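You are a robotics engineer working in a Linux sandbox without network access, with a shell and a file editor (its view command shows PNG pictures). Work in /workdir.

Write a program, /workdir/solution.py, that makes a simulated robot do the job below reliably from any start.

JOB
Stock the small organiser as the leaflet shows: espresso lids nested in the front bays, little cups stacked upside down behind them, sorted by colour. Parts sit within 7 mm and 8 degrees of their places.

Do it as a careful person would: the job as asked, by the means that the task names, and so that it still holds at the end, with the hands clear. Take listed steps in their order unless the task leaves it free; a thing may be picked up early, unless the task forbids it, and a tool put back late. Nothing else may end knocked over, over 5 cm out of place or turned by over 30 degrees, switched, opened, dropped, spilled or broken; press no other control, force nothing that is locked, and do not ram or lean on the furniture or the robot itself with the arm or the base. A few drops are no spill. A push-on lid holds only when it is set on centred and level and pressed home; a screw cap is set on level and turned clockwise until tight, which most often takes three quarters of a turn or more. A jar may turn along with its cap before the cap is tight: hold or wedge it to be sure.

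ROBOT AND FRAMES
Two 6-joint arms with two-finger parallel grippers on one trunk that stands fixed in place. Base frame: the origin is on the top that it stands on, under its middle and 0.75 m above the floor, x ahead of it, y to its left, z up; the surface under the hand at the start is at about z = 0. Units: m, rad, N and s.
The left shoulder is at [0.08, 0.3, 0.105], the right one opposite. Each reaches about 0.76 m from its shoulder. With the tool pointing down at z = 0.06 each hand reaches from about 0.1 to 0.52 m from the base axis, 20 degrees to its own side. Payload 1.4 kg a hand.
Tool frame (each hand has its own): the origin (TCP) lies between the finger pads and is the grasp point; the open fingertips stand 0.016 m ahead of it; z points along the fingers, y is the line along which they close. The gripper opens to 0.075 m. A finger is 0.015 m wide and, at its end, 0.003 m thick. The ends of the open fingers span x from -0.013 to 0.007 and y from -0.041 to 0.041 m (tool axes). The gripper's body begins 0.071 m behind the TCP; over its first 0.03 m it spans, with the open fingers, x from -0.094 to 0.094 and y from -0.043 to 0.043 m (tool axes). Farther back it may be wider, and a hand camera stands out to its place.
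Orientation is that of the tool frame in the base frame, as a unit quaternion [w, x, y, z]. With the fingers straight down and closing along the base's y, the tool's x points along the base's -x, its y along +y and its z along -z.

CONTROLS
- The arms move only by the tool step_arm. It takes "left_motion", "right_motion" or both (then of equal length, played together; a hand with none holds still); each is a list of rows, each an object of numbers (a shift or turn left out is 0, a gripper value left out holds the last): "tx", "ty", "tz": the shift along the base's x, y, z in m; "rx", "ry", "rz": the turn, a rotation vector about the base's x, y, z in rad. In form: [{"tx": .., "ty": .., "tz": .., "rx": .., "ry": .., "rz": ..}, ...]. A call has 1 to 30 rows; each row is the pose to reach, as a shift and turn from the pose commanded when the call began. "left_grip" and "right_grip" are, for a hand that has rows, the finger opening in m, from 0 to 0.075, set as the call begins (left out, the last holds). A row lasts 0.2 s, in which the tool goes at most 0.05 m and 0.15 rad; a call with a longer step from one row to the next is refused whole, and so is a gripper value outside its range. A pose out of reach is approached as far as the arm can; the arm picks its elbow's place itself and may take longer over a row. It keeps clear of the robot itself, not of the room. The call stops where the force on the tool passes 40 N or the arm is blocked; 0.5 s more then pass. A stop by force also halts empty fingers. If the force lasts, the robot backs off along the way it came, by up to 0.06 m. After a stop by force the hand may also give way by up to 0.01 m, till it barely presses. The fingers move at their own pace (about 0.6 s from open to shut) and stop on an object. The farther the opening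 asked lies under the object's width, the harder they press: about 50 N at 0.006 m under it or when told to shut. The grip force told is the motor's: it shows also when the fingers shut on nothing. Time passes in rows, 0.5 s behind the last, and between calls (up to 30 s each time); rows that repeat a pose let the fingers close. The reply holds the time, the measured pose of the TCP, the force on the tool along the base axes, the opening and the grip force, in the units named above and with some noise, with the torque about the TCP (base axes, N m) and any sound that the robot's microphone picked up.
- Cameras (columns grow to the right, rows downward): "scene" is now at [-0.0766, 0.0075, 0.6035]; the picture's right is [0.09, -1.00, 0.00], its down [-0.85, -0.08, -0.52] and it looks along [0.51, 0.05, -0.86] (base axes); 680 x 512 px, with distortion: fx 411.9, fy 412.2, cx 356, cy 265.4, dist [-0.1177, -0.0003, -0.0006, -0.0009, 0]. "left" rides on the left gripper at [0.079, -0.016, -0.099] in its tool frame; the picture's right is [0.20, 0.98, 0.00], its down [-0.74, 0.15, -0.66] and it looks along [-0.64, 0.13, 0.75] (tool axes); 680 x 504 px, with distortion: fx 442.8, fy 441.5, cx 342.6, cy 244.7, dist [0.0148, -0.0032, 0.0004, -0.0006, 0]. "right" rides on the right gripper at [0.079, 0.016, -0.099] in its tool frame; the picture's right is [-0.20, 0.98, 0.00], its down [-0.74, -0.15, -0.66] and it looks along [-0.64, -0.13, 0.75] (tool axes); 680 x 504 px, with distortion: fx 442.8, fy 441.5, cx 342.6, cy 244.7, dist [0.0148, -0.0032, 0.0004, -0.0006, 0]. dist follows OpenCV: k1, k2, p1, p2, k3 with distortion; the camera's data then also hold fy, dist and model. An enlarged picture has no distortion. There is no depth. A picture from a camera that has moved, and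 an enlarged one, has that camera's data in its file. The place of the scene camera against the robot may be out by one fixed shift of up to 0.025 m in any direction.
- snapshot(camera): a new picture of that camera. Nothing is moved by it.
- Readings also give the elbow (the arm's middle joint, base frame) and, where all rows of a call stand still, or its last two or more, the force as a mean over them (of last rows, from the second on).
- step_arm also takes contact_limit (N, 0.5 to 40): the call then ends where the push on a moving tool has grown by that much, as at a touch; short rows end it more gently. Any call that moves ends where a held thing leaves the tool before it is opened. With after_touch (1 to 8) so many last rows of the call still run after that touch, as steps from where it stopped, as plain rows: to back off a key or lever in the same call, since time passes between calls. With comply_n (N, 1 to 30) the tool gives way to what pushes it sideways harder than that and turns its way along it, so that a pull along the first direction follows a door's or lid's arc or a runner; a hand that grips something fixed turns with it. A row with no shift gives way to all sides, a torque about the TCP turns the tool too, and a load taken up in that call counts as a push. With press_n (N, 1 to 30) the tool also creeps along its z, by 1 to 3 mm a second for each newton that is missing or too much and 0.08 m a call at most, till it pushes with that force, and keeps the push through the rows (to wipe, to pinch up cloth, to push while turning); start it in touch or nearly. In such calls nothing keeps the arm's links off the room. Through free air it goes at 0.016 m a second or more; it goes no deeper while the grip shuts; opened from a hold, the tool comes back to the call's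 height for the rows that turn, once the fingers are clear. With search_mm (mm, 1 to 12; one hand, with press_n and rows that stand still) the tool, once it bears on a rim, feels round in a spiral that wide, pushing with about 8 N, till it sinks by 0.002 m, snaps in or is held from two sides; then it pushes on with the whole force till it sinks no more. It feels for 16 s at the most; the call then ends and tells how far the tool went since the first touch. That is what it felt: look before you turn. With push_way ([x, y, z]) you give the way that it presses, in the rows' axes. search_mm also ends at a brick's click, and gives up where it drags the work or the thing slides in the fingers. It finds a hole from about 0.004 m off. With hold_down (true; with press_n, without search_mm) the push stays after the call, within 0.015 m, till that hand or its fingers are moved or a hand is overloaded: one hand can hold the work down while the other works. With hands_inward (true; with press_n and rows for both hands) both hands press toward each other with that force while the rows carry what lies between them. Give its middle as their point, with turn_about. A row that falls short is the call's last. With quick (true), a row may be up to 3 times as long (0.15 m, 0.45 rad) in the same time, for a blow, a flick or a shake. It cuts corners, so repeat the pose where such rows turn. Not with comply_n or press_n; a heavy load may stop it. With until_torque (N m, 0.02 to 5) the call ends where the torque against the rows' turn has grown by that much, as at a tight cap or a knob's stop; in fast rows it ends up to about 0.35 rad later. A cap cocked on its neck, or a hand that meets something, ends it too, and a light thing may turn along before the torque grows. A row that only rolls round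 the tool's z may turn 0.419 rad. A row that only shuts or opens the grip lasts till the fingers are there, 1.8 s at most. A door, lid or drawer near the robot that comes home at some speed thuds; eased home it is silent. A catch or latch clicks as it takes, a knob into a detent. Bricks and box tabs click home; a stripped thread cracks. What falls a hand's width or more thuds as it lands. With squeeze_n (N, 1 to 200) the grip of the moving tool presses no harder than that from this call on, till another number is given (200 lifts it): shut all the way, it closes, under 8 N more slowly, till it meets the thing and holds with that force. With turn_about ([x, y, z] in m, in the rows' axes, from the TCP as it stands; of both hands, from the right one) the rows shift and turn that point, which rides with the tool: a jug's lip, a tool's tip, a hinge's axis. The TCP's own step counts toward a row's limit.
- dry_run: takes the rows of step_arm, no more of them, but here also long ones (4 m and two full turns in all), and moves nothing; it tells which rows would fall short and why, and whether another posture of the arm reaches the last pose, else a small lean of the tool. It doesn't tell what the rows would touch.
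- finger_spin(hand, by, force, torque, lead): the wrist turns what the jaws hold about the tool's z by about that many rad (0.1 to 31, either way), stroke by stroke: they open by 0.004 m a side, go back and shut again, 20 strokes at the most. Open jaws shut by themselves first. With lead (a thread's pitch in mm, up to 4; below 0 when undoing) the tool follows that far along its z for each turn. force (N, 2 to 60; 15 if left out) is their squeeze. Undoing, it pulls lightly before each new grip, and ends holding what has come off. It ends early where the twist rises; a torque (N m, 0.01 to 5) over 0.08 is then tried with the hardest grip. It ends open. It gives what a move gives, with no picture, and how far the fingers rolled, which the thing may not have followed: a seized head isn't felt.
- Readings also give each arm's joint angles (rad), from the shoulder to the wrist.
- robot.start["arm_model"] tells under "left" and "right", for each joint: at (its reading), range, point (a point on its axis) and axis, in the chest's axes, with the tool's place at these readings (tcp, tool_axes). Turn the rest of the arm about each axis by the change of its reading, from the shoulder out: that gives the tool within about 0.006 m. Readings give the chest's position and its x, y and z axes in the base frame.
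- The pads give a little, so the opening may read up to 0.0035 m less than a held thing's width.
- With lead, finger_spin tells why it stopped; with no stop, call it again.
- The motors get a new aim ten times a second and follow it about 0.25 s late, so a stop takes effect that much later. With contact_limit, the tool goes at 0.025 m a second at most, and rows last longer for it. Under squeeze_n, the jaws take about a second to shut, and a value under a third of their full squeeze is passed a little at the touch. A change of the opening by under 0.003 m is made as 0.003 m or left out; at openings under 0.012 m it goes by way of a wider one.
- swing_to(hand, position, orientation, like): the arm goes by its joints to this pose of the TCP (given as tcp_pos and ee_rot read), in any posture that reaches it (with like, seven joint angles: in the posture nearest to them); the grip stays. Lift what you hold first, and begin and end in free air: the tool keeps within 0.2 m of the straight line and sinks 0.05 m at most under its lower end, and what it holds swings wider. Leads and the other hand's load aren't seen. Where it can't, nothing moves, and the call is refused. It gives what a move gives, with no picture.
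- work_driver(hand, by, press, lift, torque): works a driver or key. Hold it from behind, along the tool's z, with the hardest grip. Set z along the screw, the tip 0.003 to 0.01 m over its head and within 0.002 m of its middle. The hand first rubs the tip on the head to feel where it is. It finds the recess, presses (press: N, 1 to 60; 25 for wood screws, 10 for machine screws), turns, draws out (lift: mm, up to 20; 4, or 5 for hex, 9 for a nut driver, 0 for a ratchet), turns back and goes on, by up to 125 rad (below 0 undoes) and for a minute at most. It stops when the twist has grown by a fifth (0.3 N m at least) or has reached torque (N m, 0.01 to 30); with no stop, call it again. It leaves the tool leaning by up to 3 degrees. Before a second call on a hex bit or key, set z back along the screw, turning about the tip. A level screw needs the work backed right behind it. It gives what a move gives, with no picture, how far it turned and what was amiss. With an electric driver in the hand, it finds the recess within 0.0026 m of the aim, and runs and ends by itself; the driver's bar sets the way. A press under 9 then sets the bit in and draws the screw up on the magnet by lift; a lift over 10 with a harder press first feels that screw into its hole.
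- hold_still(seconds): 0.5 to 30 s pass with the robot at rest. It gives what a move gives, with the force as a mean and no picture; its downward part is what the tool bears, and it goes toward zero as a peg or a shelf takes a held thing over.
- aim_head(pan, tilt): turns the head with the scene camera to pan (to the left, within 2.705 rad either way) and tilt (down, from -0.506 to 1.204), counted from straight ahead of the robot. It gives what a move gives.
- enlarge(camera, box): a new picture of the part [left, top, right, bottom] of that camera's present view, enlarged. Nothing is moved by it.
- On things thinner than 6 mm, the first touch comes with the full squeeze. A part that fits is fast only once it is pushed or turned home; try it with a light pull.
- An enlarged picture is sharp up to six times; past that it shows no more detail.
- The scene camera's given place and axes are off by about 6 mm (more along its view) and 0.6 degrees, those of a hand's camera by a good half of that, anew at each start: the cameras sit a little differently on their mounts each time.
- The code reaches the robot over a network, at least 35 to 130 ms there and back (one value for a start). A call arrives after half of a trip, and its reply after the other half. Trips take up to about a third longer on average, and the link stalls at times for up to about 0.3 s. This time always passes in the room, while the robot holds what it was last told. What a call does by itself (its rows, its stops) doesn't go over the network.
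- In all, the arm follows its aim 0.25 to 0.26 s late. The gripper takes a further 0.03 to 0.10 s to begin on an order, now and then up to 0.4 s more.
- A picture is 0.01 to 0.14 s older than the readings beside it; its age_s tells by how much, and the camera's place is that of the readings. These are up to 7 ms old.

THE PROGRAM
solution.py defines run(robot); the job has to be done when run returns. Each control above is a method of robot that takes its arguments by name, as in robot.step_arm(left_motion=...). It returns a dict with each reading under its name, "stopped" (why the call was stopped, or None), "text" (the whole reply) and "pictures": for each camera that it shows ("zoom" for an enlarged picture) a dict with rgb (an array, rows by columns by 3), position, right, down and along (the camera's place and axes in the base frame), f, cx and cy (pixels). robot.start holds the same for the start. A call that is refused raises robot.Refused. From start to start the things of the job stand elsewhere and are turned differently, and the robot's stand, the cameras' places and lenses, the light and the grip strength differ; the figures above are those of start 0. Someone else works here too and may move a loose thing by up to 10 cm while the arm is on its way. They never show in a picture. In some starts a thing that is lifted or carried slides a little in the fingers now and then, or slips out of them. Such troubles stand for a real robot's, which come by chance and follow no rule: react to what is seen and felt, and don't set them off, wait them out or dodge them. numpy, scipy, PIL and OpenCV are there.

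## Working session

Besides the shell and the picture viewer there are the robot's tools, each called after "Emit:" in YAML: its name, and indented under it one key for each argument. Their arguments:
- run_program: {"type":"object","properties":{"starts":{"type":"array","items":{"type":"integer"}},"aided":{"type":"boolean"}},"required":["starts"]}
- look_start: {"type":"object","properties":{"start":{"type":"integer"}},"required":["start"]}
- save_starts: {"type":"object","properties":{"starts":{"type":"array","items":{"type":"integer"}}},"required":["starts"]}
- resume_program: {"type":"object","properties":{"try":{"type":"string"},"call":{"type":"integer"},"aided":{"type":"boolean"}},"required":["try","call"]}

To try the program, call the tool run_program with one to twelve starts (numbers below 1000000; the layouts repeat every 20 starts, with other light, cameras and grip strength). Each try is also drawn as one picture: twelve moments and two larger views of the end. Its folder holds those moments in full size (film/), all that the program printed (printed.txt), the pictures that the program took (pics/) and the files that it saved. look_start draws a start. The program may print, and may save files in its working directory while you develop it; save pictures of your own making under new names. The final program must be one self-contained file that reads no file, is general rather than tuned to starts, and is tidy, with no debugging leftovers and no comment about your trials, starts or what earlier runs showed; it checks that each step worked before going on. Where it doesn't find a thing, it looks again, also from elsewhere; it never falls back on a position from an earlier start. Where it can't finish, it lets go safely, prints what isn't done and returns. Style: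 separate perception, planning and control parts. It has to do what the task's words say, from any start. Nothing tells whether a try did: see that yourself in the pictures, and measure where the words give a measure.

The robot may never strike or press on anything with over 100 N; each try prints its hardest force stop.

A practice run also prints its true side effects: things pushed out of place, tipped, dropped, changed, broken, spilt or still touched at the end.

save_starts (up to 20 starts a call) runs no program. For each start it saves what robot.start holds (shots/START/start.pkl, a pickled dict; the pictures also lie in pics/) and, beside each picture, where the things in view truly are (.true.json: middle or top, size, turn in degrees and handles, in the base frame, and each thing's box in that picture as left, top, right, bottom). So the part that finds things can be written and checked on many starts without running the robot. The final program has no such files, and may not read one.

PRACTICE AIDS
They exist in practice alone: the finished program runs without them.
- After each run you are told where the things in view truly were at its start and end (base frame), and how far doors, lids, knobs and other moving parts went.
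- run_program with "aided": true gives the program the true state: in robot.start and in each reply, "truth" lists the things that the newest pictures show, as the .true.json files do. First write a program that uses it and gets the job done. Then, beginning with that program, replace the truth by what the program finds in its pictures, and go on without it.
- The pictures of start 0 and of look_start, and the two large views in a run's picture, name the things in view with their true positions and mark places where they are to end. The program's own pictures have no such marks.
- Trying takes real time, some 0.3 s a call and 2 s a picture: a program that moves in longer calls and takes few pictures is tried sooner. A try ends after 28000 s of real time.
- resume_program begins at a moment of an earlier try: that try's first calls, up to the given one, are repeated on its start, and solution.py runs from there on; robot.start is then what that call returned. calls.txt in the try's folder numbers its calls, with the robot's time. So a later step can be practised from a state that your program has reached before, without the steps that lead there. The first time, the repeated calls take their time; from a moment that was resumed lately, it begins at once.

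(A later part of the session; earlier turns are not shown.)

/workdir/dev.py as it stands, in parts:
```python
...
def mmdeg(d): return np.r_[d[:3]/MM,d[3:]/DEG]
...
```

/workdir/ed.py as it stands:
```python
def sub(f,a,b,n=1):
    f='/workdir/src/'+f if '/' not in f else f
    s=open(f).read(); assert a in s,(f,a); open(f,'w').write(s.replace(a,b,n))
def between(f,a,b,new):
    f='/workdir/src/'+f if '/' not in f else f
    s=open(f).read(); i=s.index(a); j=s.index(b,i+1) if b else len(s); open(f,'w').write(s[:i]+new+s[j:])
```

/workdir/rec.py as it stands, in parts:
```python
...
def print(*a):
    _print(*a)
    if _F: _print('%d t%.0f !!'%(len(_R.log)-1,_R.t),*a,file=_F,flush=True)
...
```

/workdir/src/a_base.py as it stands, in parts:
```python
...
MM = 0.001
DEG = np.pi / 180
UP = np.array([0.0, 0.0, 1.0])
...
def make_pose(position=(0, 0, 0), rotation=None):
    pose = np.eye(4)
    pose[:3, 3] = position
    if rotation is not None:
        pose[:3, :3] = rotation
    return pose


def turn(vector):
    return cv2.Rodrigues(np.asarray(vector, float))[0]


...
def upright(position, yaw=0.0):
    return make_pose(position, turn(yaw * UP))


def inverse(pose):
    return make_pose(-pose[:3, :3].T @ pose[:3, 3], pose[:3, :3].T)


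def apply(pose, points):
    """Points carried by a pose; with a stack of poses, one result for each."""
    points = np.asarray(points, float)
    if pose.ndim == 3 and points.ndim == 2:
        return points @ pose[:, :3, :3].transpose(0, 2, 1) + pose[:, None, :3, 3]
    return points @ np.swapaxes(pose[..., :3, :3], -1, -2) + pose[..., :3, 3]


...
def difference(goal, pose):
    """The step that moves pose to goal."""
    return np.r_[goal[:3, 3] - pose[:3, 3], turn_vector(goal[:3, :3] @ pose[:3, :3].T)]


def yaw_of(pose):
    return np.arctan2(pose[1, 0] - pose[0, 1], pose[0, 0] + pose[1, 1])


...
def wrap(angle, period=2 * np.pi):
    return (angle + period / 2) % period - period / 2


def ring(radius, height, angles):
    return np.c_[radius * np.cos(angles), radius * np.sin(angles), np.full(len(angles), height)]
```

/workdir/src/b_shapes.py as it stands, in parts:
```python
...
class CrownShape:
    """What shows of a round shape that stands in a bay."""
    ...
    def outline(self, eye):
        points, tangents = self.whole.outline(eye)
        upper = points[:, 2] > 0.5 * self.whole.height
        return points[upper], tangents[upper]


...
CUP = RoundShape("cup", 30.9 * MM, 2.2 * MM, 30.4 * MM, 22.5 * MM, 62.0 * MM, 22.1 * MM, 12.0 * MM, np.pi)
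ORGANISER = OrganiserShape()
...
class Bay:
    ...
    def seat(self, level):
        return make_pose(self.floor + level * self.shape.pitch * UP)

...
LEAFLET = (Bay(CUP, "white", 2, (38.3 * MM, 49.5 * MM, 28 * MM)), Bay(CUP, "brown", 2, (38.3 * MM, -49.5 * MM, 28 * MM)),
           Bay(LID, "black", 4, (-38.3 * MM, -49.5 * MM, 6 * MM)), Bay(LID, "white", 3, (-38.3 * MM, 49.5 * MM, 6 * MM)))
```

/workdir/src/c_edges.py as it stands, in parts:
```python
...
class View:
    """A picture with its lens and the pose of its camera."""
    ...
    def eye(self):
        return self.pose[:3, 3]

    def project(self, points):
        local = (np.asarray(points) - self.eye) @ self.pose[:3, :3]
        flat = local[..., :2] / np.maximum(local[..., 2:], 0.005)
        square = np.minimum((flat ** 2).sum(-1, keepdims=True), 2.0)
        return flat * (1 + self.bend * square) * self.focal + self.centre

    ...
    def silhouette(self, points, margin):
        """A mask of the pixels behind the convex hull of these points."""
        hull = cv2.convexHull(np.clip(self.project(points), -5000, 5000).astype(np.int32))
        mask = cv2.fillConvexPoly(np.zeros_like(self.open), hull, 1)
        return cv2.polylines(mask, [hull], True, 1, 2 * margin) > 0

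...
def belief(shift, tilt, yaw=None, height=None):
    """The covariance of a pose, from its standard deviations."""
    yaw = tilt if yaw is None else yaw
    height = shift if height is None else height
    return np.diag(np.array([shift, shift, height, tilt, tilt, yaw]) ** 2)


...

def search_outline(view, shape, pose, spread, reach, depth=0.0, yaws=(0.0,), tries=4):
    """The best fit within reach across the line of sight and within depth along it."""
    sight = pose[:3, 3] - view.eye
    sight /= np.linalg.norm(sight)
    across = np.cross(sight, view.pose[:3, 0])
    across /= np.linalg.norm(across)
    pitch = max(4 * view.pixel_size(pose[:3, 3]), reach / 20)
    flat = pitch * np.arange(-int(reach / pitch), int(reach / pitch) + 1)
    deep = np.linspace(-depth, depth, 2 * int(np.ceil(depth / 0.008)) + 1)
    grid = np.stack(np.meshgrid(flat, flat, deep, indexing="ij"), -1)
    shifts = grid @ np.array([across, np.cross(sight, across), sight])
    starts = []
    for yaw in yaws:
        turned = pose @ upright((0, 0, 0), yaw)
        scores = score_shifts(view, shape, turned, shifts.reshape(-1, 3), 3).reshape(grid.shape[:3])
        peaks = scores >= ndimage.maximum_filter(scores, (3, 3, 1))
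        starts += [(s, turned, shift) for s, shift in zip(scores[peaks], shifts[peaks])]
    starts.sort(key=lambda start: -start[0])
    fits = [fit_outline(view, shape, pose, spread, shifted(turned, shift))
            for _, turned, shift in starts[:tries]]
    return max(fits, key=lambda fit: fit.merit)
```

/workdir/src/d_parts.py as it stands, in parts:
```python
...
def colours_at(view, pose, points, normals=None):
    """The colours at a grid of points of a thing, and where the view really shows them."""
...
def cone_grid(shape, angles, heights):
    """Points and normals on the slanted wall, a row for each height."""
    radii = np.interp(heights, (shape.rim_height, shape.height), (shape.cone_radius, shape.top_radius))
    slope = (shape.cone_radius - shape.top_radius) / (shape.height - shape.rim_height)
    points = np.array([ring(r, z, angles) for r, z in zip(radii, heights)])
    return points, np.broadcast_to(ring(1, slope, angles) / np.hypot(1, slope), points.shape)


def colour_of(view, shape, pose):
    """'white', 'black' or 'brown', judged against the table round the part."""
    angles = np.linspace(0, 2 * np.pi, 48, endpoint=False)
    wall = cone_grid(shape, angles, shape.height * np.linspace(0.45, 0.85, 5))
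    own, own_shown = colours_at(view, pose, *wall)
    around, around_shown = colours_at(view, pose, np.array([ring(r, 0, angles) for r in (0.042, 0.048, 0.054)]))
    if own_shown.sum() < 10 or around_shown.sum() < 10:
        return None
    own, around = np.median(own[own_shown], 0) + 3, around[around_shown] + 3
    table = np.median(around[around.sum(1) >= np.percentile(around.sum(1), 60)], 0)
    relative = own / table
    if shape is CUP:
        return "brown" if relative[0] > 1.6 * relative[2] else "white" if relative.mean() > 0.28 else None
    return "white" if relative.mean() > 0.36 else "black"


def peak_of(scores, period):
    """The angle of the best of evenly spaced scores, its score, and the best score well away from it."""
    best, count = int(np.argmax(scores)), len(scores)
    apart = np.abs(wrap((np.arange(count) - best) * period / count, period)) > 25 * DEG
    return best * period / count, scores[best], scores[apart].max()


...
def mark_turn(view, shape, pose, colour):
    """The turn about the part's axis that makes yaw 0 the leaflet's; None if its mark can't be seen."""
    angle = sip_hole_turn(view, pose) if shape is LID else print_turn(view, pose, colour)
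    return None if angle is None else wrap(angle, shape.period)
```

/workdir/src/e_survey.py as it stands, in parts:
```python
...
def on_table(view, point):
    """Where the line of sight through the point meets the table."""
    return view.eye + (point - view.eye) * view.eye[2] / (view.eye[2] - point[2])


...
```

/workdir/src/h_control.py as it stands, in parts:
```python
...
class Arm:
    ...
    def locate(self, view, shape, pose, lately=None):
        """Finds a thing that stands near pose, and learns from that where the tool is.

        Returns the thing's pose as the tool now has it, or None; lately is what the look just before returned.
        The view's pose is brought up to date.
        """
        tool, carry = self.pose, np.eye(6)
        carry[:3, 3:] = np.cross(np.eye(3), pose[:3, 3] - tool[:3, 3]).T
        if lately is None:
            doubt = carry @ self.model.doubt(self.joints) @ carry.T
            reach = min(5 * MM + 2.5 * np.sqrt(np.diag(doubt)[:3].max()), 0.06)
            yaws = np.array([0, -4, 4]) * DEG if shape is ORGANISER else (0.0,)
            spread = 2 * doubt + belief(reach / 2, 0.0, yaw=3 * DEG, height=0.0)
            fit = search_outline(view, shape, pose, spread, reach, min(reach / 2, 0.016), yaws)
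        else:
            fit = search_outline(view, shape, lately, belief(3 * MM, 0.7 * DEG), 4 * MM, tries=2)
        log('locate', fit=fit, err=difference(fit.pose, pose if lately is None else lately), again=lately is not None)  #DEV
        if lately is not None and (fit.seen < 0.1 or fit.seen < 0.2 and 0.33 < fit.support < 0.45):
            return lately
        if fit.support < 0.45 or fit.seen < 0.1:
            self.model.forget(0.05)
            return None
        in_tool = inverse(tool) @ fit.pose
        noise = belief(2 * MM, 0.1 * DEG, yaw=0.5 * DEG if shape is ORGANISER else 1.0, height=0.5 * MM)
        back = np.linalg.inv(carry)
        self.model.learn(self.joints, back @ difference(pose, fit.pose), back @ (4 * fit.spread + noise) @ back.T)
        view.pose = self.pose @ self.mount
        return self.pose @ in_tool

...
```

```bash
cd /workdir; export OMP_NUM_THREADS=1; cp -r src /tmp/src_017; cat > e.py <<'E'
from ed import *
# ---- shapes
sub('b_shapes.py','upper = points[:, 2] > 0.5 * self.whole.height','upper = points[:, 2] > 7.4 * MM')
# ---- edges
sub('c_edges.py','''        hull = cv2.convexHull(np.clip(self.project(points), -5000, 5000).astype(np.int32))
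        mask = cv2.fillConvexPoly(np.zeros_like(self.open), hull, 1)
''','''        depth, mask = (points - self.eye) @ self.pose[:3, 2] - 0.02, np.zeros_like(self.open)
        front, behind = depth > 0, depth <= 0
        if not front.any():
            return mask > 0
        shares = depth[front, None] / (depth[front, None] - depth[behind])
        cut = points[front, None] + shares[..., None] * (points[behind] - points[front, None])
        pixels = self.project(np.vstack([points[front], cut.reshape(-1, 3)]))
        hull = cv2.convexHull(np.clip(pixels, -20000, 20000).astype(np.int32))
        cv2.fillConvexPoly(mask, hull, 1)
''')
sub('c_edges.py','''depth=0.0, yaws=(0.0,), tries=4):
    """The best fit within reach across the line of sight and within depth along it."""''','''depth=0.0, turns=((0, 0, 0),), tries=4):
    """The best fit within reach across the line of sight and within depth along it, starting from these turns."""''')
sub('c_edges.py','''    for yaw in yaws:
        turned = pose @ upright((0, 0, 0), yaw)
        scores''','''    for vector in turns:
        turned = pose @ make_pose(rotation=turn(vector))
        scores''')
sub('h_control.py','''yaws = np.array([0, -4, 4]) * DEG if shape is ORGANISER else (0.0,)''','''turns = np.outer((0, -4, 4) if shape is ORGANISER else 0, UP) * DEG''')
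sub('h_control.py','min(reach / 2, 0.016), yaws)','min(reach / 2, 0.016), turns)')
sub('h_control.py','''        if fit.support < 0.45 or fit.seen < 0.1:''','''        if fit.support < (0.45 if shape is ORGANISER else 0.37) or fit.seen < 0.1:''')
# ---- colours
between('d_parts.py','def colour_of','def peak_of','''def colour_of(view, shape, pose, table_points):
    """'white', 'black' or 'brown', judged against a grid of points on the table near the part."""
    wall = cone_grid(shape, np.linspace(0, 2 * np.pi, 48, endpoint=False), shape.height * np.linspace(0.45, 0.85, 5))
    own, own_shown = colours_at(view, pose, *wall)
    around, around_shown = colours_at(view, np.eye(4), table_points)
    if own_shown.sum() < 10 or around_shown.sum() < 10:
        return None
    own, around = np.median(own[own_shown], 0) + 3, around[around_shown] + 3
    table = np.median(around[around.sum(1) >= np.percentile(around.sum(1), 60)], 0)
    relative = own / table
    if shape is CUP:
        return "brown" if relative[0] > 1.6 * relative[2] else "white" if relative.mean() > 0.28 else None
    return "white" if relative.mean() > 0.36 else "black"


def rings_round(place, radii):
    return np.array([ring(radius, 0, np.linspace(0, 2 * np.pi, 48, endpoint=False)) for radius in radii]) + place


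''')
E
python e.py; cat > t29.py <<'E'
from dev import *
np.set_printoptions(precision=1)
D=pickle.load(open('insp.pkl','rb')); R={}; C={}
for d,k,pic,pose,org,st in D:
    close=View(pic,pose)
    f=search_outline(close, ORGANISER, org, belief(0.015, 0.1*DEG, yaw=2 * DEG), 6 * MM, 8 * MM)
    O=upright(on_table(close,f.pose[:3,3]),yaw_of(f.pose)); R.setdefault('org',[]).append(np.r_[f.merit*100,mmdeg(difference(O,org))])
    for b,bay in enumerate(LEAFLET):
        if not st[b] or (b<3 and st[b+1] and len(st[b+1])>1): continue
        _,p,yaw,tilt=st[b][-1]; seat=O@bay.seat(len(st[b])-1)
        for name,shape,tl in (('crown2',CrownShape(bay.shape),2),('crown1',CrownShape(bay.shape),1)):
            fit=search_outline(close,shape,seat,belief(4*MM,tl*DEG,height=1*MM),10*MM)
            a=mark_turn(close,bay.shape,fit.pose,bay.colour)
            mid=apply(inverse(O)@fit.pose,(0,0,bay.shape.height/2))
            R.setdefault((str(bay),name),[]).append(np.r_[fit.support*100,(mid-p)/MM,np.linalg.norm(mid-apply(bay.seat(len(st[b])-1),(0,0,bay.shape.height/2)))/MM,difference(fit.pose,seat)[3:5]/DEG,np.nan if a is None else wrap(a-yaw*DEG,bay.shape.period)/DEG])
        c=colour_of(close,bay.shape,fit.pose,rings_round(O[:3,3],(0.135,0.14))); C[str(bay),c]=C.get((str(bay),c),0)+1
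for k,v in R.items():
    a=np.array(v); print(k,len(a),'nomark',np.isnan(a[:,-1]).sum(),'\n   min',np.nanmin(a,0),'med',np.nanmedian(a,0),'max',np.nanmax(a,0))
print(C)
E
python t29.py
```

```text
org 110 nomark 0 
   min [70.5 -0.6 -0.7  0.   0.   0.  -0.3] med [74.3 -0.  -0.   0.   0.   0.   0. ] max [82.8  0.   0.6  0.   0.   0.   0.4]
('white cups', 'crown2') 30 nomark 2 
   min [79.2 -2.6 -0.6 -1.   0.7 -0.2 -0.1 -4. ] med [91.1 -0.  -0.1 -0.3  1.8 -0.1  0.5 -1.5] max [94.6  0.5  0.4 -0.   4.9  0.4  3.  -1. ]
('white cups', 'crown1') 30 nomark 0 
   min [76.1 -2.2 -0.5 -1.1  0.7 -0.2 -0.1 -5. ] med [91.1  0.  -0.2 -0.3  1.8 -0.1  0.4 -2. ] max [94.6  0.6  0.4  0.1  4.7  0.3  2.1 -1. ]
('brown cups', 'crown2') 30 nomark 11 
   min [75.7 -2.8 -0.4 -0.6  0.8 -0.   0.2 -5. ] med [82.7 -1.4  0.3 -0.2  3.4  0.2  1.8 -2. ] max [87.8  0.7  1.   0.1  6.3  0.7  3.   0. ]
('brown cups', 'crown1') 30 nomark 4 
   min [73.7 -2.5 -0.5 -0.6  0.6 -0.   0.1 -4. ] med [82.3 -0.8  0.2 -0.4  3.   0.2  1.1 -2. ] max [87.9  0.7  0.7 -0.   5.1  0.4  2.1  0. ]
('black lids', 'crown2') 50 nomark 0 
   min [59.  -1.7 -0.6 -1.6  0.3 -0.6  0.6 -1. ] med [78.8 -0.5  0.2  0.1  1.4  0.3  2.  -1. ] max [87.4  0.5  1.6  0.8  3.9  1.7  4.9  1. ]
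('black lids', 'crown1') 50 nomark 1 
   min [36.7 -1.6 -0.6 -1.6  0.2 -0.3  0.1 -1. ] med [76.6 -0.5  0.2 -0.2  1.4  0.2  1.6 -1. ] max [86.6  0.7  1.6  0.7  3.8  0.8  2.4  1. ]
('white lids', 'crown2') 30 nomark 0 
   min [68.2 -1.5 -0.9 -2.2  0.4 -0.3 -5.1 -2. ] med [82.2 -0.8 -0.3  0.2  1.4  0.6 -0.9 -0.5] max [86.4  0.5  0.3  0.8  3.2  1.8 -0.1  1. ]
('white lids', 'crown1') 30 nomark 0 
   min [64.2 -1.6 -1.5 -2.2  0.5 -0.  -1.5 -2. ] med [81.5 -0.9 -0.3  0.3  1.5  0.4 -0.7 -1. ] max [85.5  0.7  0.4  0.9  3.2  1.2 -0.1  1. ]
{('white cups', 'white'): 30, ('brown cups', 'brown'): 30, ('black lids', 'black'): 50, ('white lids', 'black'): 22, ('white lids', 'white'): 8}
```

```bash
cd /workdir; ls; ls src; wc -l src/*; cat build.sh
```

```text
__pycache__
build.sh
dev.py
dump.py
e.py
ed.py
explib.py
fingerposes.pkl
geo1.py
geo2.py
geo3.py
geo4.py
insp.pkl
kin.py
mont.py
pics
pv.py
rec.py
runs
shots
solution.py
src
start0
t1.py
t10.py
t11.py
t12.py
t13.py
t14.py
t15.py
t16.py
t17.py
t18.py
t19.py
t2.py
t20.py
t21.py
t22.py
t23.py
t24.py
t25.py
t26.py
t27.py
t28.py
t29.py
t3.py
t30.py
t4.py
t5.py
t6.py
t7.py
t8.py
t9.py
v
a_base.py
b_shapes.py
c_edges.py
d_parts.py
e_survey.py
f_arm_model.py
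g_planner.py
h_control.py
i_job.py
   86 src/a_base.py
  257 src/b_shapes.py
  182 src/c_edges.py
  113 src/d_parts.py
  263 src/e_survey.py
  119 src/f_arm_model.py
  285 src/g_planner.py
  174 src/h_control.py
  240 src/i_job.py
 1719 total
#!/bin/bash
# dev build (default) or final build
cd /workdir
if [ "$1" = final ]; then cat src/*.py | grep -v '#DEV$' | sed -e :a -e '/^\n*$/{$d;N;ba' -e '}' > solution.py; else cat src/*.py rec.py $2 > solution.py; fi
python -m py_compile solution.py && wc -l solution.py
```

```bash
cd /workdir; cat src/a_base.py src/b_shapes.py
```

```text
"""Stocks the small organiser with espresso cups and lids as its leaflet shows.

Perception fits the outlines of known shapes to the edges in the pictures.
Planning chooses the hand, the grasp and the way for each part.
Control moves the arms, and the job at the end of the file ties the three together.
"""
import itertools
from dataclasses import dataclass

import cv2
import numpy as np
from scipy import ndimage
from scipy.spatial.transform import Rotation

MM = 0.001
DEG = np.pi / 180
UP = np.array([0.0, 0.0, 1.0])
HANDS = ("left", "right")


# =============================================================================
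# Poses (4 x 4 matrices)
# =============================================================================

def make_pose(position=(0, 0, 0), rotation=None):
    pose = np.eye(4)
    pose[:3, 3] = position
    if rotation is not None:
        pose[:3, :3] = rotation
    return pose


def turn(vector):
    return cv2.Rodrigues(np.asarray(vector, float))[0]


def turn_vector(rotation):
    return Rotation.from_matrix(rotation).as_rotvec()


def upright(position, yaw=0.0):
    return make_pose(position, turn(yaw * UP))


def inverse(pose):
    return make_pose(-pose[:3, :3].T @ pose[:3, 3], pose[:3, :3].T)


def apply(pose, points):
    """Points carried by a pose; with a stack of poses, one result for each."""
    points = np.asarray(points, float)
    if pose.ndim == 3 and points.ndim == 2:
        return points @ pose[:, :3, :3].transpose(0, 2, 1) + pose[:, None, :3, 3]
    return points @ np.swapaxes(pose[..., :3, :3], -1, -2) + pose[..., :3, 3]


def moved(pose, step):
    """The pose shifted by step[:3] and turned about its own origin by step[3:]."""
    return make_pose(pose[:3, 3] + step[:3], turn(step[3:]) @ pose[:3, :3])


def shifted(pose, shift):
    return make_pose(pose[:3, 3] + shift, pose[:3, :3])


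def difference(goal, pose):
    """The step that moves pose to goal."""
    return np.r_[goal[:3, 3] - pose[:3, 3], turn_vector(goal[:3, :3] @ pose[:3, :3].T)]


def yaw_of(pose):
    return np.arctan2(pose[1, 0] - pose[0, 1], pose[0, 0] + pose[1, 1])


def angle_between(a, b):
    return np.arctan2(np.linalg.norm(np.cross(a, b)), np.dot(a, b))


def wrap(angle, period=2 * np.pi):
    return (angle + period / 2) % period - period / 2


def ring(radius, height, angles):
    return np.c_[radius * np.cos(angles), radius * np.sin(angles), np.full(len(angles), height)]


# =============================================================================
# Shapes of the things (each has its origin in the middle of its foot)
# =============================================================================

def sample_lines(lines, pitch):
    """Evenly spaced points on straight lines, with the lines' directions."""
    points, tangents = [], []
    for a, b in lines:
        a, b = np.asarray(a, float), np.asarray(b, float)
        length = np.linalg.norm(b - a)
        count = max(int(length / pitch), 1)
        points.append(a + np.outer((np.arange(count) + 0.5) / count, b - a))
        tangents.append(np.tile((b - a) / length, (count, 1)))
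    return np.vstack(points), np.vstack(tangents)


@dataclass(frozen=True)
class RoundShape:
    """A thing like a cut cone that stands on a short, slightly wider rim."""
    name: str
    radius: float        # of the rim
    rim_height: float
    cone_radius: float   # of the cone where it leaves the rim
    top_radius: float
    height: float
    face_radius: float   # of the crease that runs round the top face
    pitch: float         # from one to the next in a stack
    period: float        # the turn after which it looks the same again

    def outline(self, eye):
        """The edges to be seen from eye: points and their directions."""
        facing, distance = np.arctan2(eye[1], eye[0]), np.hypot(eye[0], eye[1]) + 1e-9
        slope = (self.cone_radius - self.top_radius) / (self.height - self.rim_height)
        flank = np.arccos(np.clip((self.top_radius - slope * (eye[2] - self.height)) / distance, -1, 1))
        skirt = np.arccos(np.clip(self.radius / distance, -1, 1))
        angles = wrap(np.linspace(0, 2 * np.pi, 96, endpoint=False) + 0.01)
        side = np.abs(angles)
        arcs = [(self.radius, 0.0, angles[side < skirt]),
                (self.radius, self.rim_height, angles[(side > skirt) & (side < flank)]),
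                (self.top_radius, self.height, angles[side > flank]),
                (self.face_radius, self.height, angles[side < flank][::2])]
        points = [ring(r, z, facing + a) for r, z, a in arcs]
        tangents = [ring(1, 0, facing + a + np.pi / 2) for _, _, a in arcs]
        if flank < 0.9 * np.pi:
            ends = np.array([facing - flank, facing + flank])
            lines = zip(ring(self.cone_radius, self.rim_height, ends), ring(self.top_radius, self.height, ends))
            flanks = sample_lines(lines, 2.5 * MM)
            points.append(flanks[0])
            tangents.append(flanks[1])
        return np.vstack(points), np.vstack(tangents)

    def hull(self):
        angles = np.linspace(0, 2 * np.pi, 24, endpoint=False)
        return np.vstack([ring(self.radius, 0, angles), ring(self.radius, self.rim_height, angles),
                          ring(self.top_radius, self.height, angles)])

    def distance(self, points):
        """About how far points lie outside it."""
        x, y, z = np.moveaxis(points, -1, 0)
        radius = np.interp(z, (0, self.height), (self.radius, self.top_radius))
        return np.maximum.reduce([np.hypot(x, y) - radius, z - self.height, -z])


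@dataclass(frozen=True)
class SqueezedShape:
    """A round shape that a grip has put out of shape by the matrix warp."""
    whole: RoundShape
    warp: np.ndarray

    def outline(self, eye):
        points, tangents = self.whole.outline(np.linalg.solve(self.warp, eye))
        return points @ self.warp.T, tangents @ self.warp.T


@dataclass(frozen=True)
class CrownShape:
    """What shows of a round shape that stands in a bay."""
    whole: RoundShape

    def outline(self, eye):
        points, tangents = self.whole.outline(eye)
        upper = points[:, 2] > 7.4 * MM
        return points[upper], tangents[upper]


@dataclass(frozen=True)
class OrganiserShape:
    """The organiser: x runs from its low front to its high back, y to the left."""
    half_depth: float = 78.3 * MM
    half_width: float = 100.5 * MM
    foot: float = 2.5 * MM
    front_height: float = 35.1 * MM
    height: float = 66.1 * MM
    knee: float = 19.7 * MM
    notch_height: float = 18.9 * MM
    notch_from: float = 28.1 * MM
    notch_to: float = 71.8 * MM
    wall: float = 3.0 * MM
    cross_height: float = 48.0 * MM    # of the wall between the front and the back bays
    middle_drop: float = 3.0 * MM      # of the wall between the left and the right bays, below the sides

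    def outline(self, eye):
        a, b, low, high = self.half_depth, self.half_width, self.front_height, self.height
        inner = b - self.wall
        lines = [((x, -inner, high), (x, inner, high)) for x in (a, a - self.wall)]
        front = [(0, low), (self.notch_from, low), (self.notch_from, self.notch_height),
                 (self.notch_to, self.notch_height), (self.notch_to, low), (inner, low)]
        for s in (-1, 1):
            edges = [[(-a, s * y, z) for y, z in front]]
            edges += [[(-a, s * y, low), (self.knee, s * y, high), (a, s * y, high)] for y in (b, inner)]
            half = s * self.wall / 2
            edges += [[(x, half, z - self.middle_drop) for x, z in ((-a, low), (self.knee, high), (a, high))],
                      [(half, y, self.cross_height) for y in (-inner, inner)]]
            for edge in edges:
                lines += zip(edge, edge[1:])
            if s * eye[1] > b + 0.02:
                lines.append(((-a, s * b, self.foot), (a, s * b, self.foot)))
            if s * eye[1] > b or eye[0] > a:
                lines.append(((a, s * b, self.foot), (a, s * b, high)))
            if eye[0] < -a:
                lines += [((-a, s * y, self.foot), (-a, s * y, low)) for y in (b, inner)]
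        if eye[0] < -a - 0.02:
            lines.append(((-a, -b, self.foot), (-a, b, self.foot)))
        return sample_lines(lines, 3 * MM)

    def hull(self):
        a, b = self.half_depth, self.half_width
        side = [(-a, 0), (a, 0), (a, self.height), (self.knee, self.height), (-a, self.front_height)]
        return np.array([(x, y, z) for x, z in side for y in (-b, b)])

    def distance(self, points):
        """About how far points lie outside it, if it were solid."""
        x, y, z = np.moveaxis(points, -1, 0)
        top = np.interp(x, (-self.half_depth, self.knee), (self.front_height, self.height))
        return np.maximum.reduce([np.abs(x) - self.half_depth, np.abs(y) - self.half_width, z - top])


@dataclass(frozen=True)
class BigOrganiserShape(OrganiserShape):
    """The big organiser, which is only in the way. Tall cups stand in its back bays."""
    half_depth: float = 145 * MM
    half_width: float = 127 * MM
    front_height: float = 54 * MM
    height: float = 136 * MM
    knee: float = 36 * MM
    cups: tuple = ((91 * MM, -70 * MM), (91 * MM, 70 * MM))
    cup_radius: float = 45 * MM
    cup_top: float = 240 * MM

    def outline(self, eye):
        a, b, near = self.half_depth, self.half_width, np.copysign(self.half_width, eye[1])
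        edges = [[(-a, y, self.front_height), (self.knee, y, self.height), (a, y, self.height)] for y in (-b, b)]
        edges += [[(-a, near, self.front_height), (-a, near, self.foot), (a, near, self.foot), (a, near, self.height)],
                  [(-a, -b, self.foot), (-a, b, self.foot)]]
        return sample_lines([line for edge in edges for line in zip(edge, edge[1:])], 5 * MM)

    def cup_hulls(self):
        angles = np.linspace(0, 2 * np.pi, 12, endpoint=False)
        return [np.vstack([ring(self.cup_radius, z, angles) for z in (self.height, self.cup_top)]) + (x, y, 0)
                for x, y in self.cups]

    def distance(self, points):
        to_axes = np.linalg.norm(points[..., None, :2] - self.cups, axis=-1).min(-1)
        return np.minimum(super().distance(points), np.maximum(to_axes - self.cup_radius, points[..., 2] - self.cup_top))


@dataclass(frozen=True)
class BoardShape:
    """The board with the leaflet on it, which leans back along x."""
    half_width: float = 211 * MM
    length: float = 305 * MM
    lean: float = 30 * DEG
    plan_view: tuple = (-194 * MM, -53 * MM, 4 * MM, 119 * MM)    # the leaflet's dark square

    def _corners(self, right, left, low, high):
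        return np.array([(up * np.sin(self.lean), y, up * np.cos(self.lean))
                         for y, up in ((right, low), (left, low), (left, high), (right, high))])

    def outline(self, eye):
        frames = self.hull(), self._corners(*self.plan_view)
        return sample_lines([line for frame in frames for line in zip(frame, np.roll(frame, 1, 0))], 7 * MM)

    def hull(self):
        return self._corners(-self.half_width, self.half_width, 0, self.length)

    def distance(self, points):
        x, y, z = np.moveaxis(points, -1, 0)
        return np.maximum(np.abs(y) - self.half_width, z * np.sin(self.lean) - x * np.cos(self.lean))


@dataclass(frozen=True)
class FingersShape:
    """The two fingers in the tool frame, at an opening of gap."""
    gap: float

    # One finger's outline as its hand camera sees it (mm; y counts outward from the pad).
    EDGES = (((6.2, 2.5, 13.5), (6.4, 7.0, -13.0)), ((6.4, 7.0, -13.0), (6.7, 12.3, -26.2)),
             ((-6.0, 0, 15.1), (-23.0, 0, -5.0)), ((-23.0, 0, -5.0), (-34.7, 0, -30.0)),
             ((5.0, 0, 15.3), (-6.0, 0, 15.1)), ((5.0, 0, 15.3), (5.0, 1.2, 15.3)))
    # Two convex pieces that hold the finger.
    PIECES = (((7, 0, 16), (7, 2.6, 16), (-6, 0, 16), (-6, 2.6, 16), (7, 7, -13), (7, 0, -13), (-23, 0, -5),
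               (-27, 0, -13), (-20, 7, -13)),
              ((7, 7, -13), (7, 0, -13), (-27, 0, -13), (-20, 7, -13), (8, 0, -60), (8, 25, -60),
               (-48, 0, -60), (-48, 25, -60), (-35, 0, -30)))

    def _both(self, points):
        points = np.array(points) * MM + (0, self.gap / 2, 0)
        return [points, points * (1, -1, 1)]

    def outline(self, eye):
        return sample_lines(np.vstack(self._both(self.EDGES)), 2 * MM)

    def hulls(self):
        rail = np.array(list(itertools.product((22, -50), (-75, 75), (-68, -90)))) * MM
        return [hull for piece in self.PIECES for hull in self._both(piece)] + [rail]


LID = RoundShape("lid", 32.5 * MM, 4.0 * MM, 31.3 * MM, 27.2 * MM, 14.8 * MM, 26.0 * MM, 5.5 * MM, 2 * np.pi)
CUP = RoundShape("cup", 30.9 * MM, 2.2 * MM, 30.4 * MM, 22.5 * MM, 62.0 * MM, 22.1 * MM, 12.0 * MM, np.pi)
ORGANISER = OrganiserShape()
BIG_ORGANISER = BigOrganiserShape()
BOARD = BoardShape()


# The marks by which a part's turn is told: the lid's sip hole, and the cup's print
# (degrees round the axis and mm above the rim; it repeats after half a turn).
SIP_HOLE_AT = 19.8 * MM
SIP_HOLE_HALF_SIZE = (4.8 * MM, 2.3 * MM)
CUP_PATCH = (127, 8, 165, 24)
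CUP_SPRIG = (((78, 49), (99, 42), (82, 44)), ((47, 36), (70, 43), (64, 37)), ((73, 36), (98, 28), (80, 29)),
             ((47, 22), (69, 29), (63, 23)), ((72, 22), (97, 14), (79, 15)), ((47, 8), (70, 16), (64, 9)),
             ((73, 55), (77, 45), (77, 39), (66, 10), (77, 39), (77, 45)))


@dataclass(frozen=True)
class Bay:
    """One step of the leaflet: so many parts of one shape and colour, stacked at a place in the organiser."""
    shape: RoundShape
    colour: str
    count: int
    floor: tuple    # its middle

    def seat(self, level):
        return make_pose(self.floor + level * self.shape.pitch * UP)

    def own(self, parts):
        return [part for part in parts if part.shape is self.shape and part.colour == self.colour]

    def __str__(self):
        return f"{self.colour} {self.shape.name}s"


BAY_HALF_SIZE = np.array([36.8, 48.0]) * MM
LEAFLET = (Bay(CUP, "white", 2, (38.3 * MM, 49.5 * MM, 28 * MM)), Bay(CUP, "brown", 2, (38.3 * MM, -49.5 * MM, 28 * MM)),
           Bay(LID, "black", 4, (-38.3 * MM, -49.5 * MM, 6 * MM)), Bay(LID, "white", 3, (-38.3 * MM, 49.5 * MM, 6 * MM)))
```

```bash
cd /workdir; cat src/c_edges.py src/d_parts.py
```

```text
# =============================================================================
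# Perception: pictures, and outlines fitted to their edges
# =============================================================================

class View:
    """A picture with its lens and the pose of its camera."""

    def __init__(self, picture, pose=None):
        self.rgb = np.asarray(picture["rgb"], np.float32)
        self.height, self.width = self.rgb.shape[:2]
        self.focal = np.array([picture["f"], picture.get("fy", picture["f"])])
        self.centre = np.array([picture["cx"], picture["cy"]])
        self.bend = picture["dist"][0] if "dist" in picture else 0.0
        if pose is None:
            axes = np.c_[picture["right"], picture["down"], picture["along"]]
            pose = make_pose(picture["position"], Rotation.from_matrix(axes).as_matrix())
        self.pose = pose
        self.smooth = cv2.GaussianBlur(self.rgb, (0, 0), 1.0)
        self.open = np.zeros((self.height, self.width), np.uint8)
        self.open[3:-3, 3:-3] = 1
        self._edge_maps = {}

    @property
    def eye(self):
        return self.pose[:3, 3]

    def project(self, points):
        local = (np.asarray(points) - self.eye) @ self.pose[:3, :3]
        flat = local[..., :2] / np.maximum(local[..., 2:], 0.005)
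        square = np.minimum((flat ** 2).sum(-1, keepdims=True), 2.0)
        return flat * (1 + self.bend * square) * self.focal + self.centre

    def pixel_size(self, point):
        """Metres to a pixel at this point."""
        return max((point - self.eye) @ self.pose[:3, 2], 0.03) / self.focal[0]

    def silhouette(self, points, margin):
        """A mask of the pixels behind the convex hull of these points."""
        depth, mask = (points - self.eye) @ self.pose[:3, 2] - 0.02, np.zeros_like(self.open)
        front, behind = depth > 0, depth <= 0
        if not front.any():
            return mask > 0
        shares = depth[front, None] / (depth[front, None] - depth[behind])
        cut = points[front, None] + shares[..., None] * (points[behind] - points[front, None])
        pixels = self.project(np.vstack([points[front], cut.reshape(-1, 3)]))
        hull = cv2.convexHull(np.clip(pixels, -20000, 20000).astype(np.int32))
        cv2.fillConvexPoly(mask, hull, 1)
        return cv2.polylines(mask, [hull], True, 1, 2 * margin) > 0

    def cover(self, points, margin=4):
        self.open[self.silhouette(points, margin)] = 0

    def shows(self, pixels):
        u = np.clip(np.rint(pixels[..., 0]), 0, self.width - 1).astype(int)
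        v = np.clip(np.rint(pixels[..., 1]), 0, self.height - 1).astype(int)
        return self.open[v, u] > 0

    def read(self, pixels, image=None):
        """Interpolates the image at a grid (rows x columns x 2) of pixels."""
        image = self.smooth if image is None else image
        return cv2.remap(image, pixels.astype(np.float32), None, cv2.INTER_LINEAR,
                         borderMode=cv2.BORDER_REPLICATE)

    def edge_map(self, blur):
        """Edge strength and doubled edge angle as a vector in each pixel, widened by blur."""
        if blur not in self._edge_maps:
            gx = cv2.Sobel(self.smooth, cv2.CV_32F, 1, 0, scale=1 / 8)
            gy = cv2.Sobel(self.smooth, cv2.CV_32F, 0, 1, scale=1 / 8)
            xx, yy, xy = (gx * gx).mean(2), (gy * gy).mean(2), (gx * gy).mean(2)
            field = np.dstack([xx - yy, 2 * xy]) / (xx + yy + 3.0 ** 2)[..., None]
            self._edge_maps[blur] = cv2.GaussianBlur(field * self.open[..., None], (0, 0), blur)
        return self._edge_maps[blur]


def outline_in(view, shape, pose):
    """The shape's outline as this view would show it: points, their pixels and pixel normals."""
    points, tangents = shape.outline(apply(inverse(pose), view.eye))
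    points, tangents = apply(pose, points), tangents @ pose[:3, :3].T
    pixels = view.project(points)
    along = view.project(points + 1e-4 * tangents) - pixels
    along /= np.linalg.norm(along, axis=1, keepdims=True) + 1e-12
    return points, pixels, np.c_[along[:, 1], -along[:, 0]]


def edges_across(view, pixels, normals, reach):
    """The edges met along each normal within reach pixels: their offsets and strengths (0 to 1)."""
    steps = np.arange(-reach - 2, reach + 3)
    tangents = np.c_[-normals[:, 1], normals[:, 0]]
    line = pixels[:, None] + steps[None, :, None] * normals[:, None]
    sides = [view.read(line + s * tangents[:, None]) for s in (-3, -1, 1, 3)]
    profile = sum(sides) / 4
    slope = np.sqrt(((profile[:, 2:] - profile[:, :-2]) ** 2).mean(2)) / 2
    lengthwise = np.sqrt(((sides[3] - sides[0]) ** 2).mean(2))[:, 2:-2] / 6
    before, middle, after = slope[:, :-2], slope[:, 1:-1], slope[:, 2:]
    peak = (middle > before) & (middle >= after) & view.shows(line[:, 2:-2])
    offsets = steps[2:-2] + np.where(peak, 0.5 * (before - after) / np.minimum(
        before - 2 * middle + after, -1e-6), 0)
    strength = middle ** 2 / (middle ** 2 + 2.0 ** 2 + 4 * lengthwise ** 2)
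    return offsets, strength * peak


@dataclass
class Fit:
    pose: np.ndarray
    support: float      # how well edges back the part of the outline that is in view, 0 to 1
    seen: float         # the share of the outline that is in view
    spread: np.ndarray  # covariance of the pose

    @property
    def merit(self):
        return self.support * self.seen ** 0.5


def belief(shift, tilt, yaw=None, height=None):
    """The covariance of a pose, from its standard deviations."""
    yaw = tilt if yaw is None else yaw
    height = shift if height is None else height
    return np.diag(np.array([shift, shift, height, tilt, tilt, yaw]) ** 2)


def fit_outline(view, shape, pose, spread, start=None, widths=(5, 3, 2, 1.3, 1.0, 0.8)):
    """Draws the outline onto the nearest edges, from a prior pose with the given covariance."""
    prior, pose = pose, pose if start is None else start
    stiffness = np.linalg.inv(spread)
    for width in widths:
        points, pixels, normals = outline_in(view, shape, pose)
        shown = view.shows(pixels)
        if shown.sum() < 12:
            return Fit(prior, 0.0, 0.0, spread)
        points, pixels, normals = points[shown], pixels[shown], normals[shown]
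        offsets, strength = edges_across(view, pixels, normals, int(3 * width) + 1)
        push = np.stack([((view.project(points + 1e-4 * axis) - pixels) * normals).sum(1) / 1e-4
                         for axis in np.eye(3)], 1)
        jacobian = np.c_[push, np.cross(points - pose[:3, 3], push)]
        step, to_prior = np.zeros(6), difference(prior, pose)
        for _ in range(5):
            nearness = strength * np.exp(-0.5 * ((offsets - (jacobian @ step)[:, None]) / width) ** 2)
            total = nearness.sum(1) + 1e-9
            weight = total / (total + 0.2) / (2 * width) ** 2
            aim = (nearness * offsets).sum(1) / total
            information = jacobian.T @ (jacobian * weight[:, None]) + stiffness
            step = np.linalg.solve(information, jacobian.T @ (weight * aim) + stiffness @ to_prior)
        pose = moved(pose, step)
    nearness = strength * np.exp(-0.5 * ((offsets - (jacobian @ step)[:, None]) / 1.2) ** 2)
    return Fit(pose, float(nearness.max(1).mean()), float(shown.mean()), np.linalg.inv(information))


def score_shifts(view, shape, pose, shifts, blur, count=90):
    """How well the picture's edges follow the outline at each of many shifts of the pose."""
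    points, _, normals = outline_in(view, shape, pose)
    chosen = np.linspace(0, len(points) - 1, min(count, len(points))).astype(int)
    points, normals = points[chosen], normals[chosen]
    doubled = np.c_[normals[:, 0] ** 2 - normals[:, 1] ** 2, 2 * normals[:, 0] * normals[:, 1]]
    pixels = view.project(points[None] + shifts[:, None])
    agreement = (view.read(pixels, view.edge_map(blur)) * doubled).sum(2)
    shown = view.shows(pixels)
    return (agreement * shown).sum(1) / np.sqrt(len(points) * np.maximum(shown.sum(1), 1))


def search_outline(view, shape, pose, spread, reach, depth=0.0, turns=((0, 0, 0),), tries=4):
    """The best fit within reach across the line of sight and within depth along it, starting from these turns."""
    sight = pose[:3, 3] - view.eye
    sight /= np.linalg.norm(sight)
    across = np.cross(sight, view.pose[:3, 0])
    across /= np.linalg.norm(across)
    pitch = max(4 * view.pixel_size(pose[:3, 3]), reach / 20)
    flat = pitch * np.arange(-int(reach / pitch), int(reach / pitch) + 1)
    deep = np.linspace(-depth, depth, 2 * int(np.ceil(depth / 0.008)) + 1)
    grid = np.stack(np.meshgrid(flat, flat, deep, indexing="ij"), -1)
    shifts = grid @ np.array([across, np.cross(sight, across), sight])
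    starts = []
    for vector in turns:
        turned = pose @ make_pose(rotation=turn(vector))
        scores = score_shifts(view, shape, turned, shifts.reshape(-1, 3), 3).reshape(grid.shape[:3])
        peaks = scores >= ndimage.maximum_filter(scores, (3, 3, 1))
        starts += [(s, turned, shift) for s, shift in zip(scores[peaks], shifts[peaks])]
    starts.sort(key=lambda start: -start[0])
    fits = [fit_outline(view, shape, pose, spread, shifted(turned, shift))
            for _, turned, shift in starts[:tries]]
    return max(fits, key=lambda fit: fit.merit)


# =============================================================================
# Perception: colours and marks of the parts
# =============================================================================

def colours_at(view, pose, points, normals=None):
    """The colours at a grid of points of a thing, and where the view really shows them."""
    points = apply(pose, points)
    pixels = view.project(points)
    shown = view.shows(pixels)
    if normals is not None:
        sight = view.eye - points
        facing = (sight * (normals @ pose[:3, :3].T)).sum(-1) / np.linalg.norm(sight, axis=-1)
        shown &= facing > 0.25
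    return view.read(pixels, view.rgb), shown


def cone_grid(shape, angles, heights):
    """Points and normals on the slanted wall, a row for each height."""
    radii = np.interp(heights, (shape.rim_height, shape.height), (shape.cone_radius, shape.top_radius))
    slope = (shape.cone_radius - shape.top_radius) / (shape.height - shape.rim_height)
    points = np.array([ring(r, z, angles) for r, z in zip(radii, heights)])
    return points, np.broadcast_to(ring(1, slope, angles) / np.hypot(1, slope), points.shape)


def colour_of(view, shape, pose, table_points):
    """'white', 'black' or 'brown', judged against a grid of points on the table near the part."""
    wall = cone_grid(shape, np.linspace(0, 2 * np.pi, 48, endpoint=False), shape.height * np.linspace(0.45, 0.85, 5))
    own, own_shown = colours_at(view, pose, *wall)
    around, around_shown = colours_at(view, np.eye(4), table_points)
    if own_shown.sum() < 10 or around_shown.sum() < 10:
        return None
    own, around = np.median(own[own_shown], 0) + 3, around[around_shown] + 3
    table = np.median(around[around.sum(1) >= np.percentile(around.sum(1), 60)], 0)
    relative = own / table
    if shape is CUP:
        return "brown" if relative[0] > 1.6 * relative[2] else "white" if relative.mean() > 0.28 else None
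    return "white" if relative.mean() > 0.36 else "black"


def rings_round(place, radii):
    return np.array([ring(radius, 0, np.linspace(0, 2 * np.pi, 48, endpoint=False)) for radius in radii]) + place


def peak_of(scores, period):
    """The angle of the best of evenly spaced scores, its score, and the best score well away from it."""
    best, count = int(np.argmax(scores)), len(scores)
    apart = np.abs(wrap((np.arange(count) - best) * period / count, period)) > 25 * DEG
    return best * period / count, scores[best], scores[apart].max()


def sip_hole_turn(view, pose):
    """The turn about a lid's axis that brings its sip hole onto its -x axis, or None.

    The hole shows whatever is behind it, so it is told by its oval edge. Edges are complex numbers of doubled angle.
    """
    angles, radii = np.arange(360) * DEG, np.arange(15.0, 24.1, 0.5) * MM
    colours, shown = colours_at(view, pose, np.array([ring(r, LID.height, angles + np.pi) for r in radii]))
    level = ndimage.gaussian_filter(np.log(colours + 12), (0.7, 1.0, 0), mode=("nearest", "wrap", "nearest"))
    slope = (np.roll(level, -1, 1) - np.roll(level, 1, 1)) / (2 * DEG * SIP_HOLE_AT)
    slope = MM * (slope + 1j * np.gradient(level, radii, axis=0))
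    edges = shown * (slope ** 2).mean(2) / ((np.abs(slope) ** 2).mean(2) + 0.08 ** 2)
    half_length, half_width = SIP_HOLE_HALF_SIZE
    along, scores = wrap(angles)[None] * SIP_HOLE_AT / half_length, []
    for centre in SIP_HOLE_AT + np.linspace(-0.8, 0.8, 5) * MM:
        outward = (radii[:, None] - centre) / half_width
        size, normal = np.hypot(along, outward), along / half_length + 1j * outward / half_width + 1e-6
        weight = (size > 0.5) * np.exp(-0.5 * ((size - 1) * size / np.abs(normal) / (0.35 * MM)) ** 2)
        oval = weight * (normal / np.abs(normal)) ** 2 / weight.sum()
        scores.append(slide(edges.real, oval.real) + slide(edges.imag, oval.imag))
    angle, best, rival = peak_of(np.max(scores, 0), 2 * np.pi)
    return angle if best > 0.45 and best > 1.4 * rival else None


def slide(values, pattern):
    """The sum of values under a pattern, for each circular shift of the pattern along the rows."""
    spectrum = np.fft.rfft(values.astype(float), axis=1) * np.fft.rfft(pattern.astype(float), axis=1).conj()
    return np.fft.irfft(spectrum.sum(0), values.shape[1])


def print_turn(view, pose, colour):
    """The turn about a cup's axis that brings its print where the leaflet has it, or None."""
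    heights = np.arange(4.0, 58.0) * MM
    colours, shown = colours_at(view, pose, *cone_grid(CUP, np.arange(360) * DEG, heights))
    level = np.log(colours + 8)
    patch, sprig = np.zeros((2, len(heights), 360), np.uint8)
    for half in (0, 180):
        cv2.rectangle(patch, (CUP_PATCH[0] + half, CUP_PATCH[1] - 4), (CUP_PATCH[2] + half, CUP_PATCH[3] - 4), 1, -1)
        for leaf in CUP_SPRIG:
            cv2.fillPoly(sprig, [np.array(leaf) + (half, -4)], 1)

    def detail(image):
        weight = shown.astype(float)
        near, far = (ndimage.gaussian_filter(image * weight, s, mode=("nearest", "wrap")) / np.maximum(
            ndimage.gaussian_filter(weight, s, mode=("nearest", "wrap")), 1e-3) for s in ((0.7, 1.2), (5, 8)))
        return (near - far) * weight

    scores, power, energy = 0, 0, 0
    for image, pattern in ((level[..., 2] - level[..., 0], patch * (0.8 if colour == "white" else 0.6)),
                           (-level.mean(2), sprig * (1.0 if colour == "white" else 0.6))):
        near, far = (ndimage.gaussian_filter(pattern, s, mode=("nearest", "wrap")) for s in ((0.7, 1.2), (5, 8)))
        seen = detail(image)
        scores, power = scores + slide(seen, near - far), power + slide(shown, (near - far) ** 2)
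        energy += (seen ** 2).sum()
    angle, best, rival = peak_of((scores / np.sqrt((power + 5) * (energy + 1e-6)))[:180], np.pi)
    return angle if best > 0.15 and best > 2 * rival else None


def mark_turn(view, shape, pose, colour):
    """The turn about the part's axis that makes yaw 0 the leaflet's; None if its mark can't be seen."""
    angle = sip_hole_turn(view, pose) if shape is LID else print_turn(view, pose, colour)
    return None if angle is None else wrap(angle, shape.period)
```

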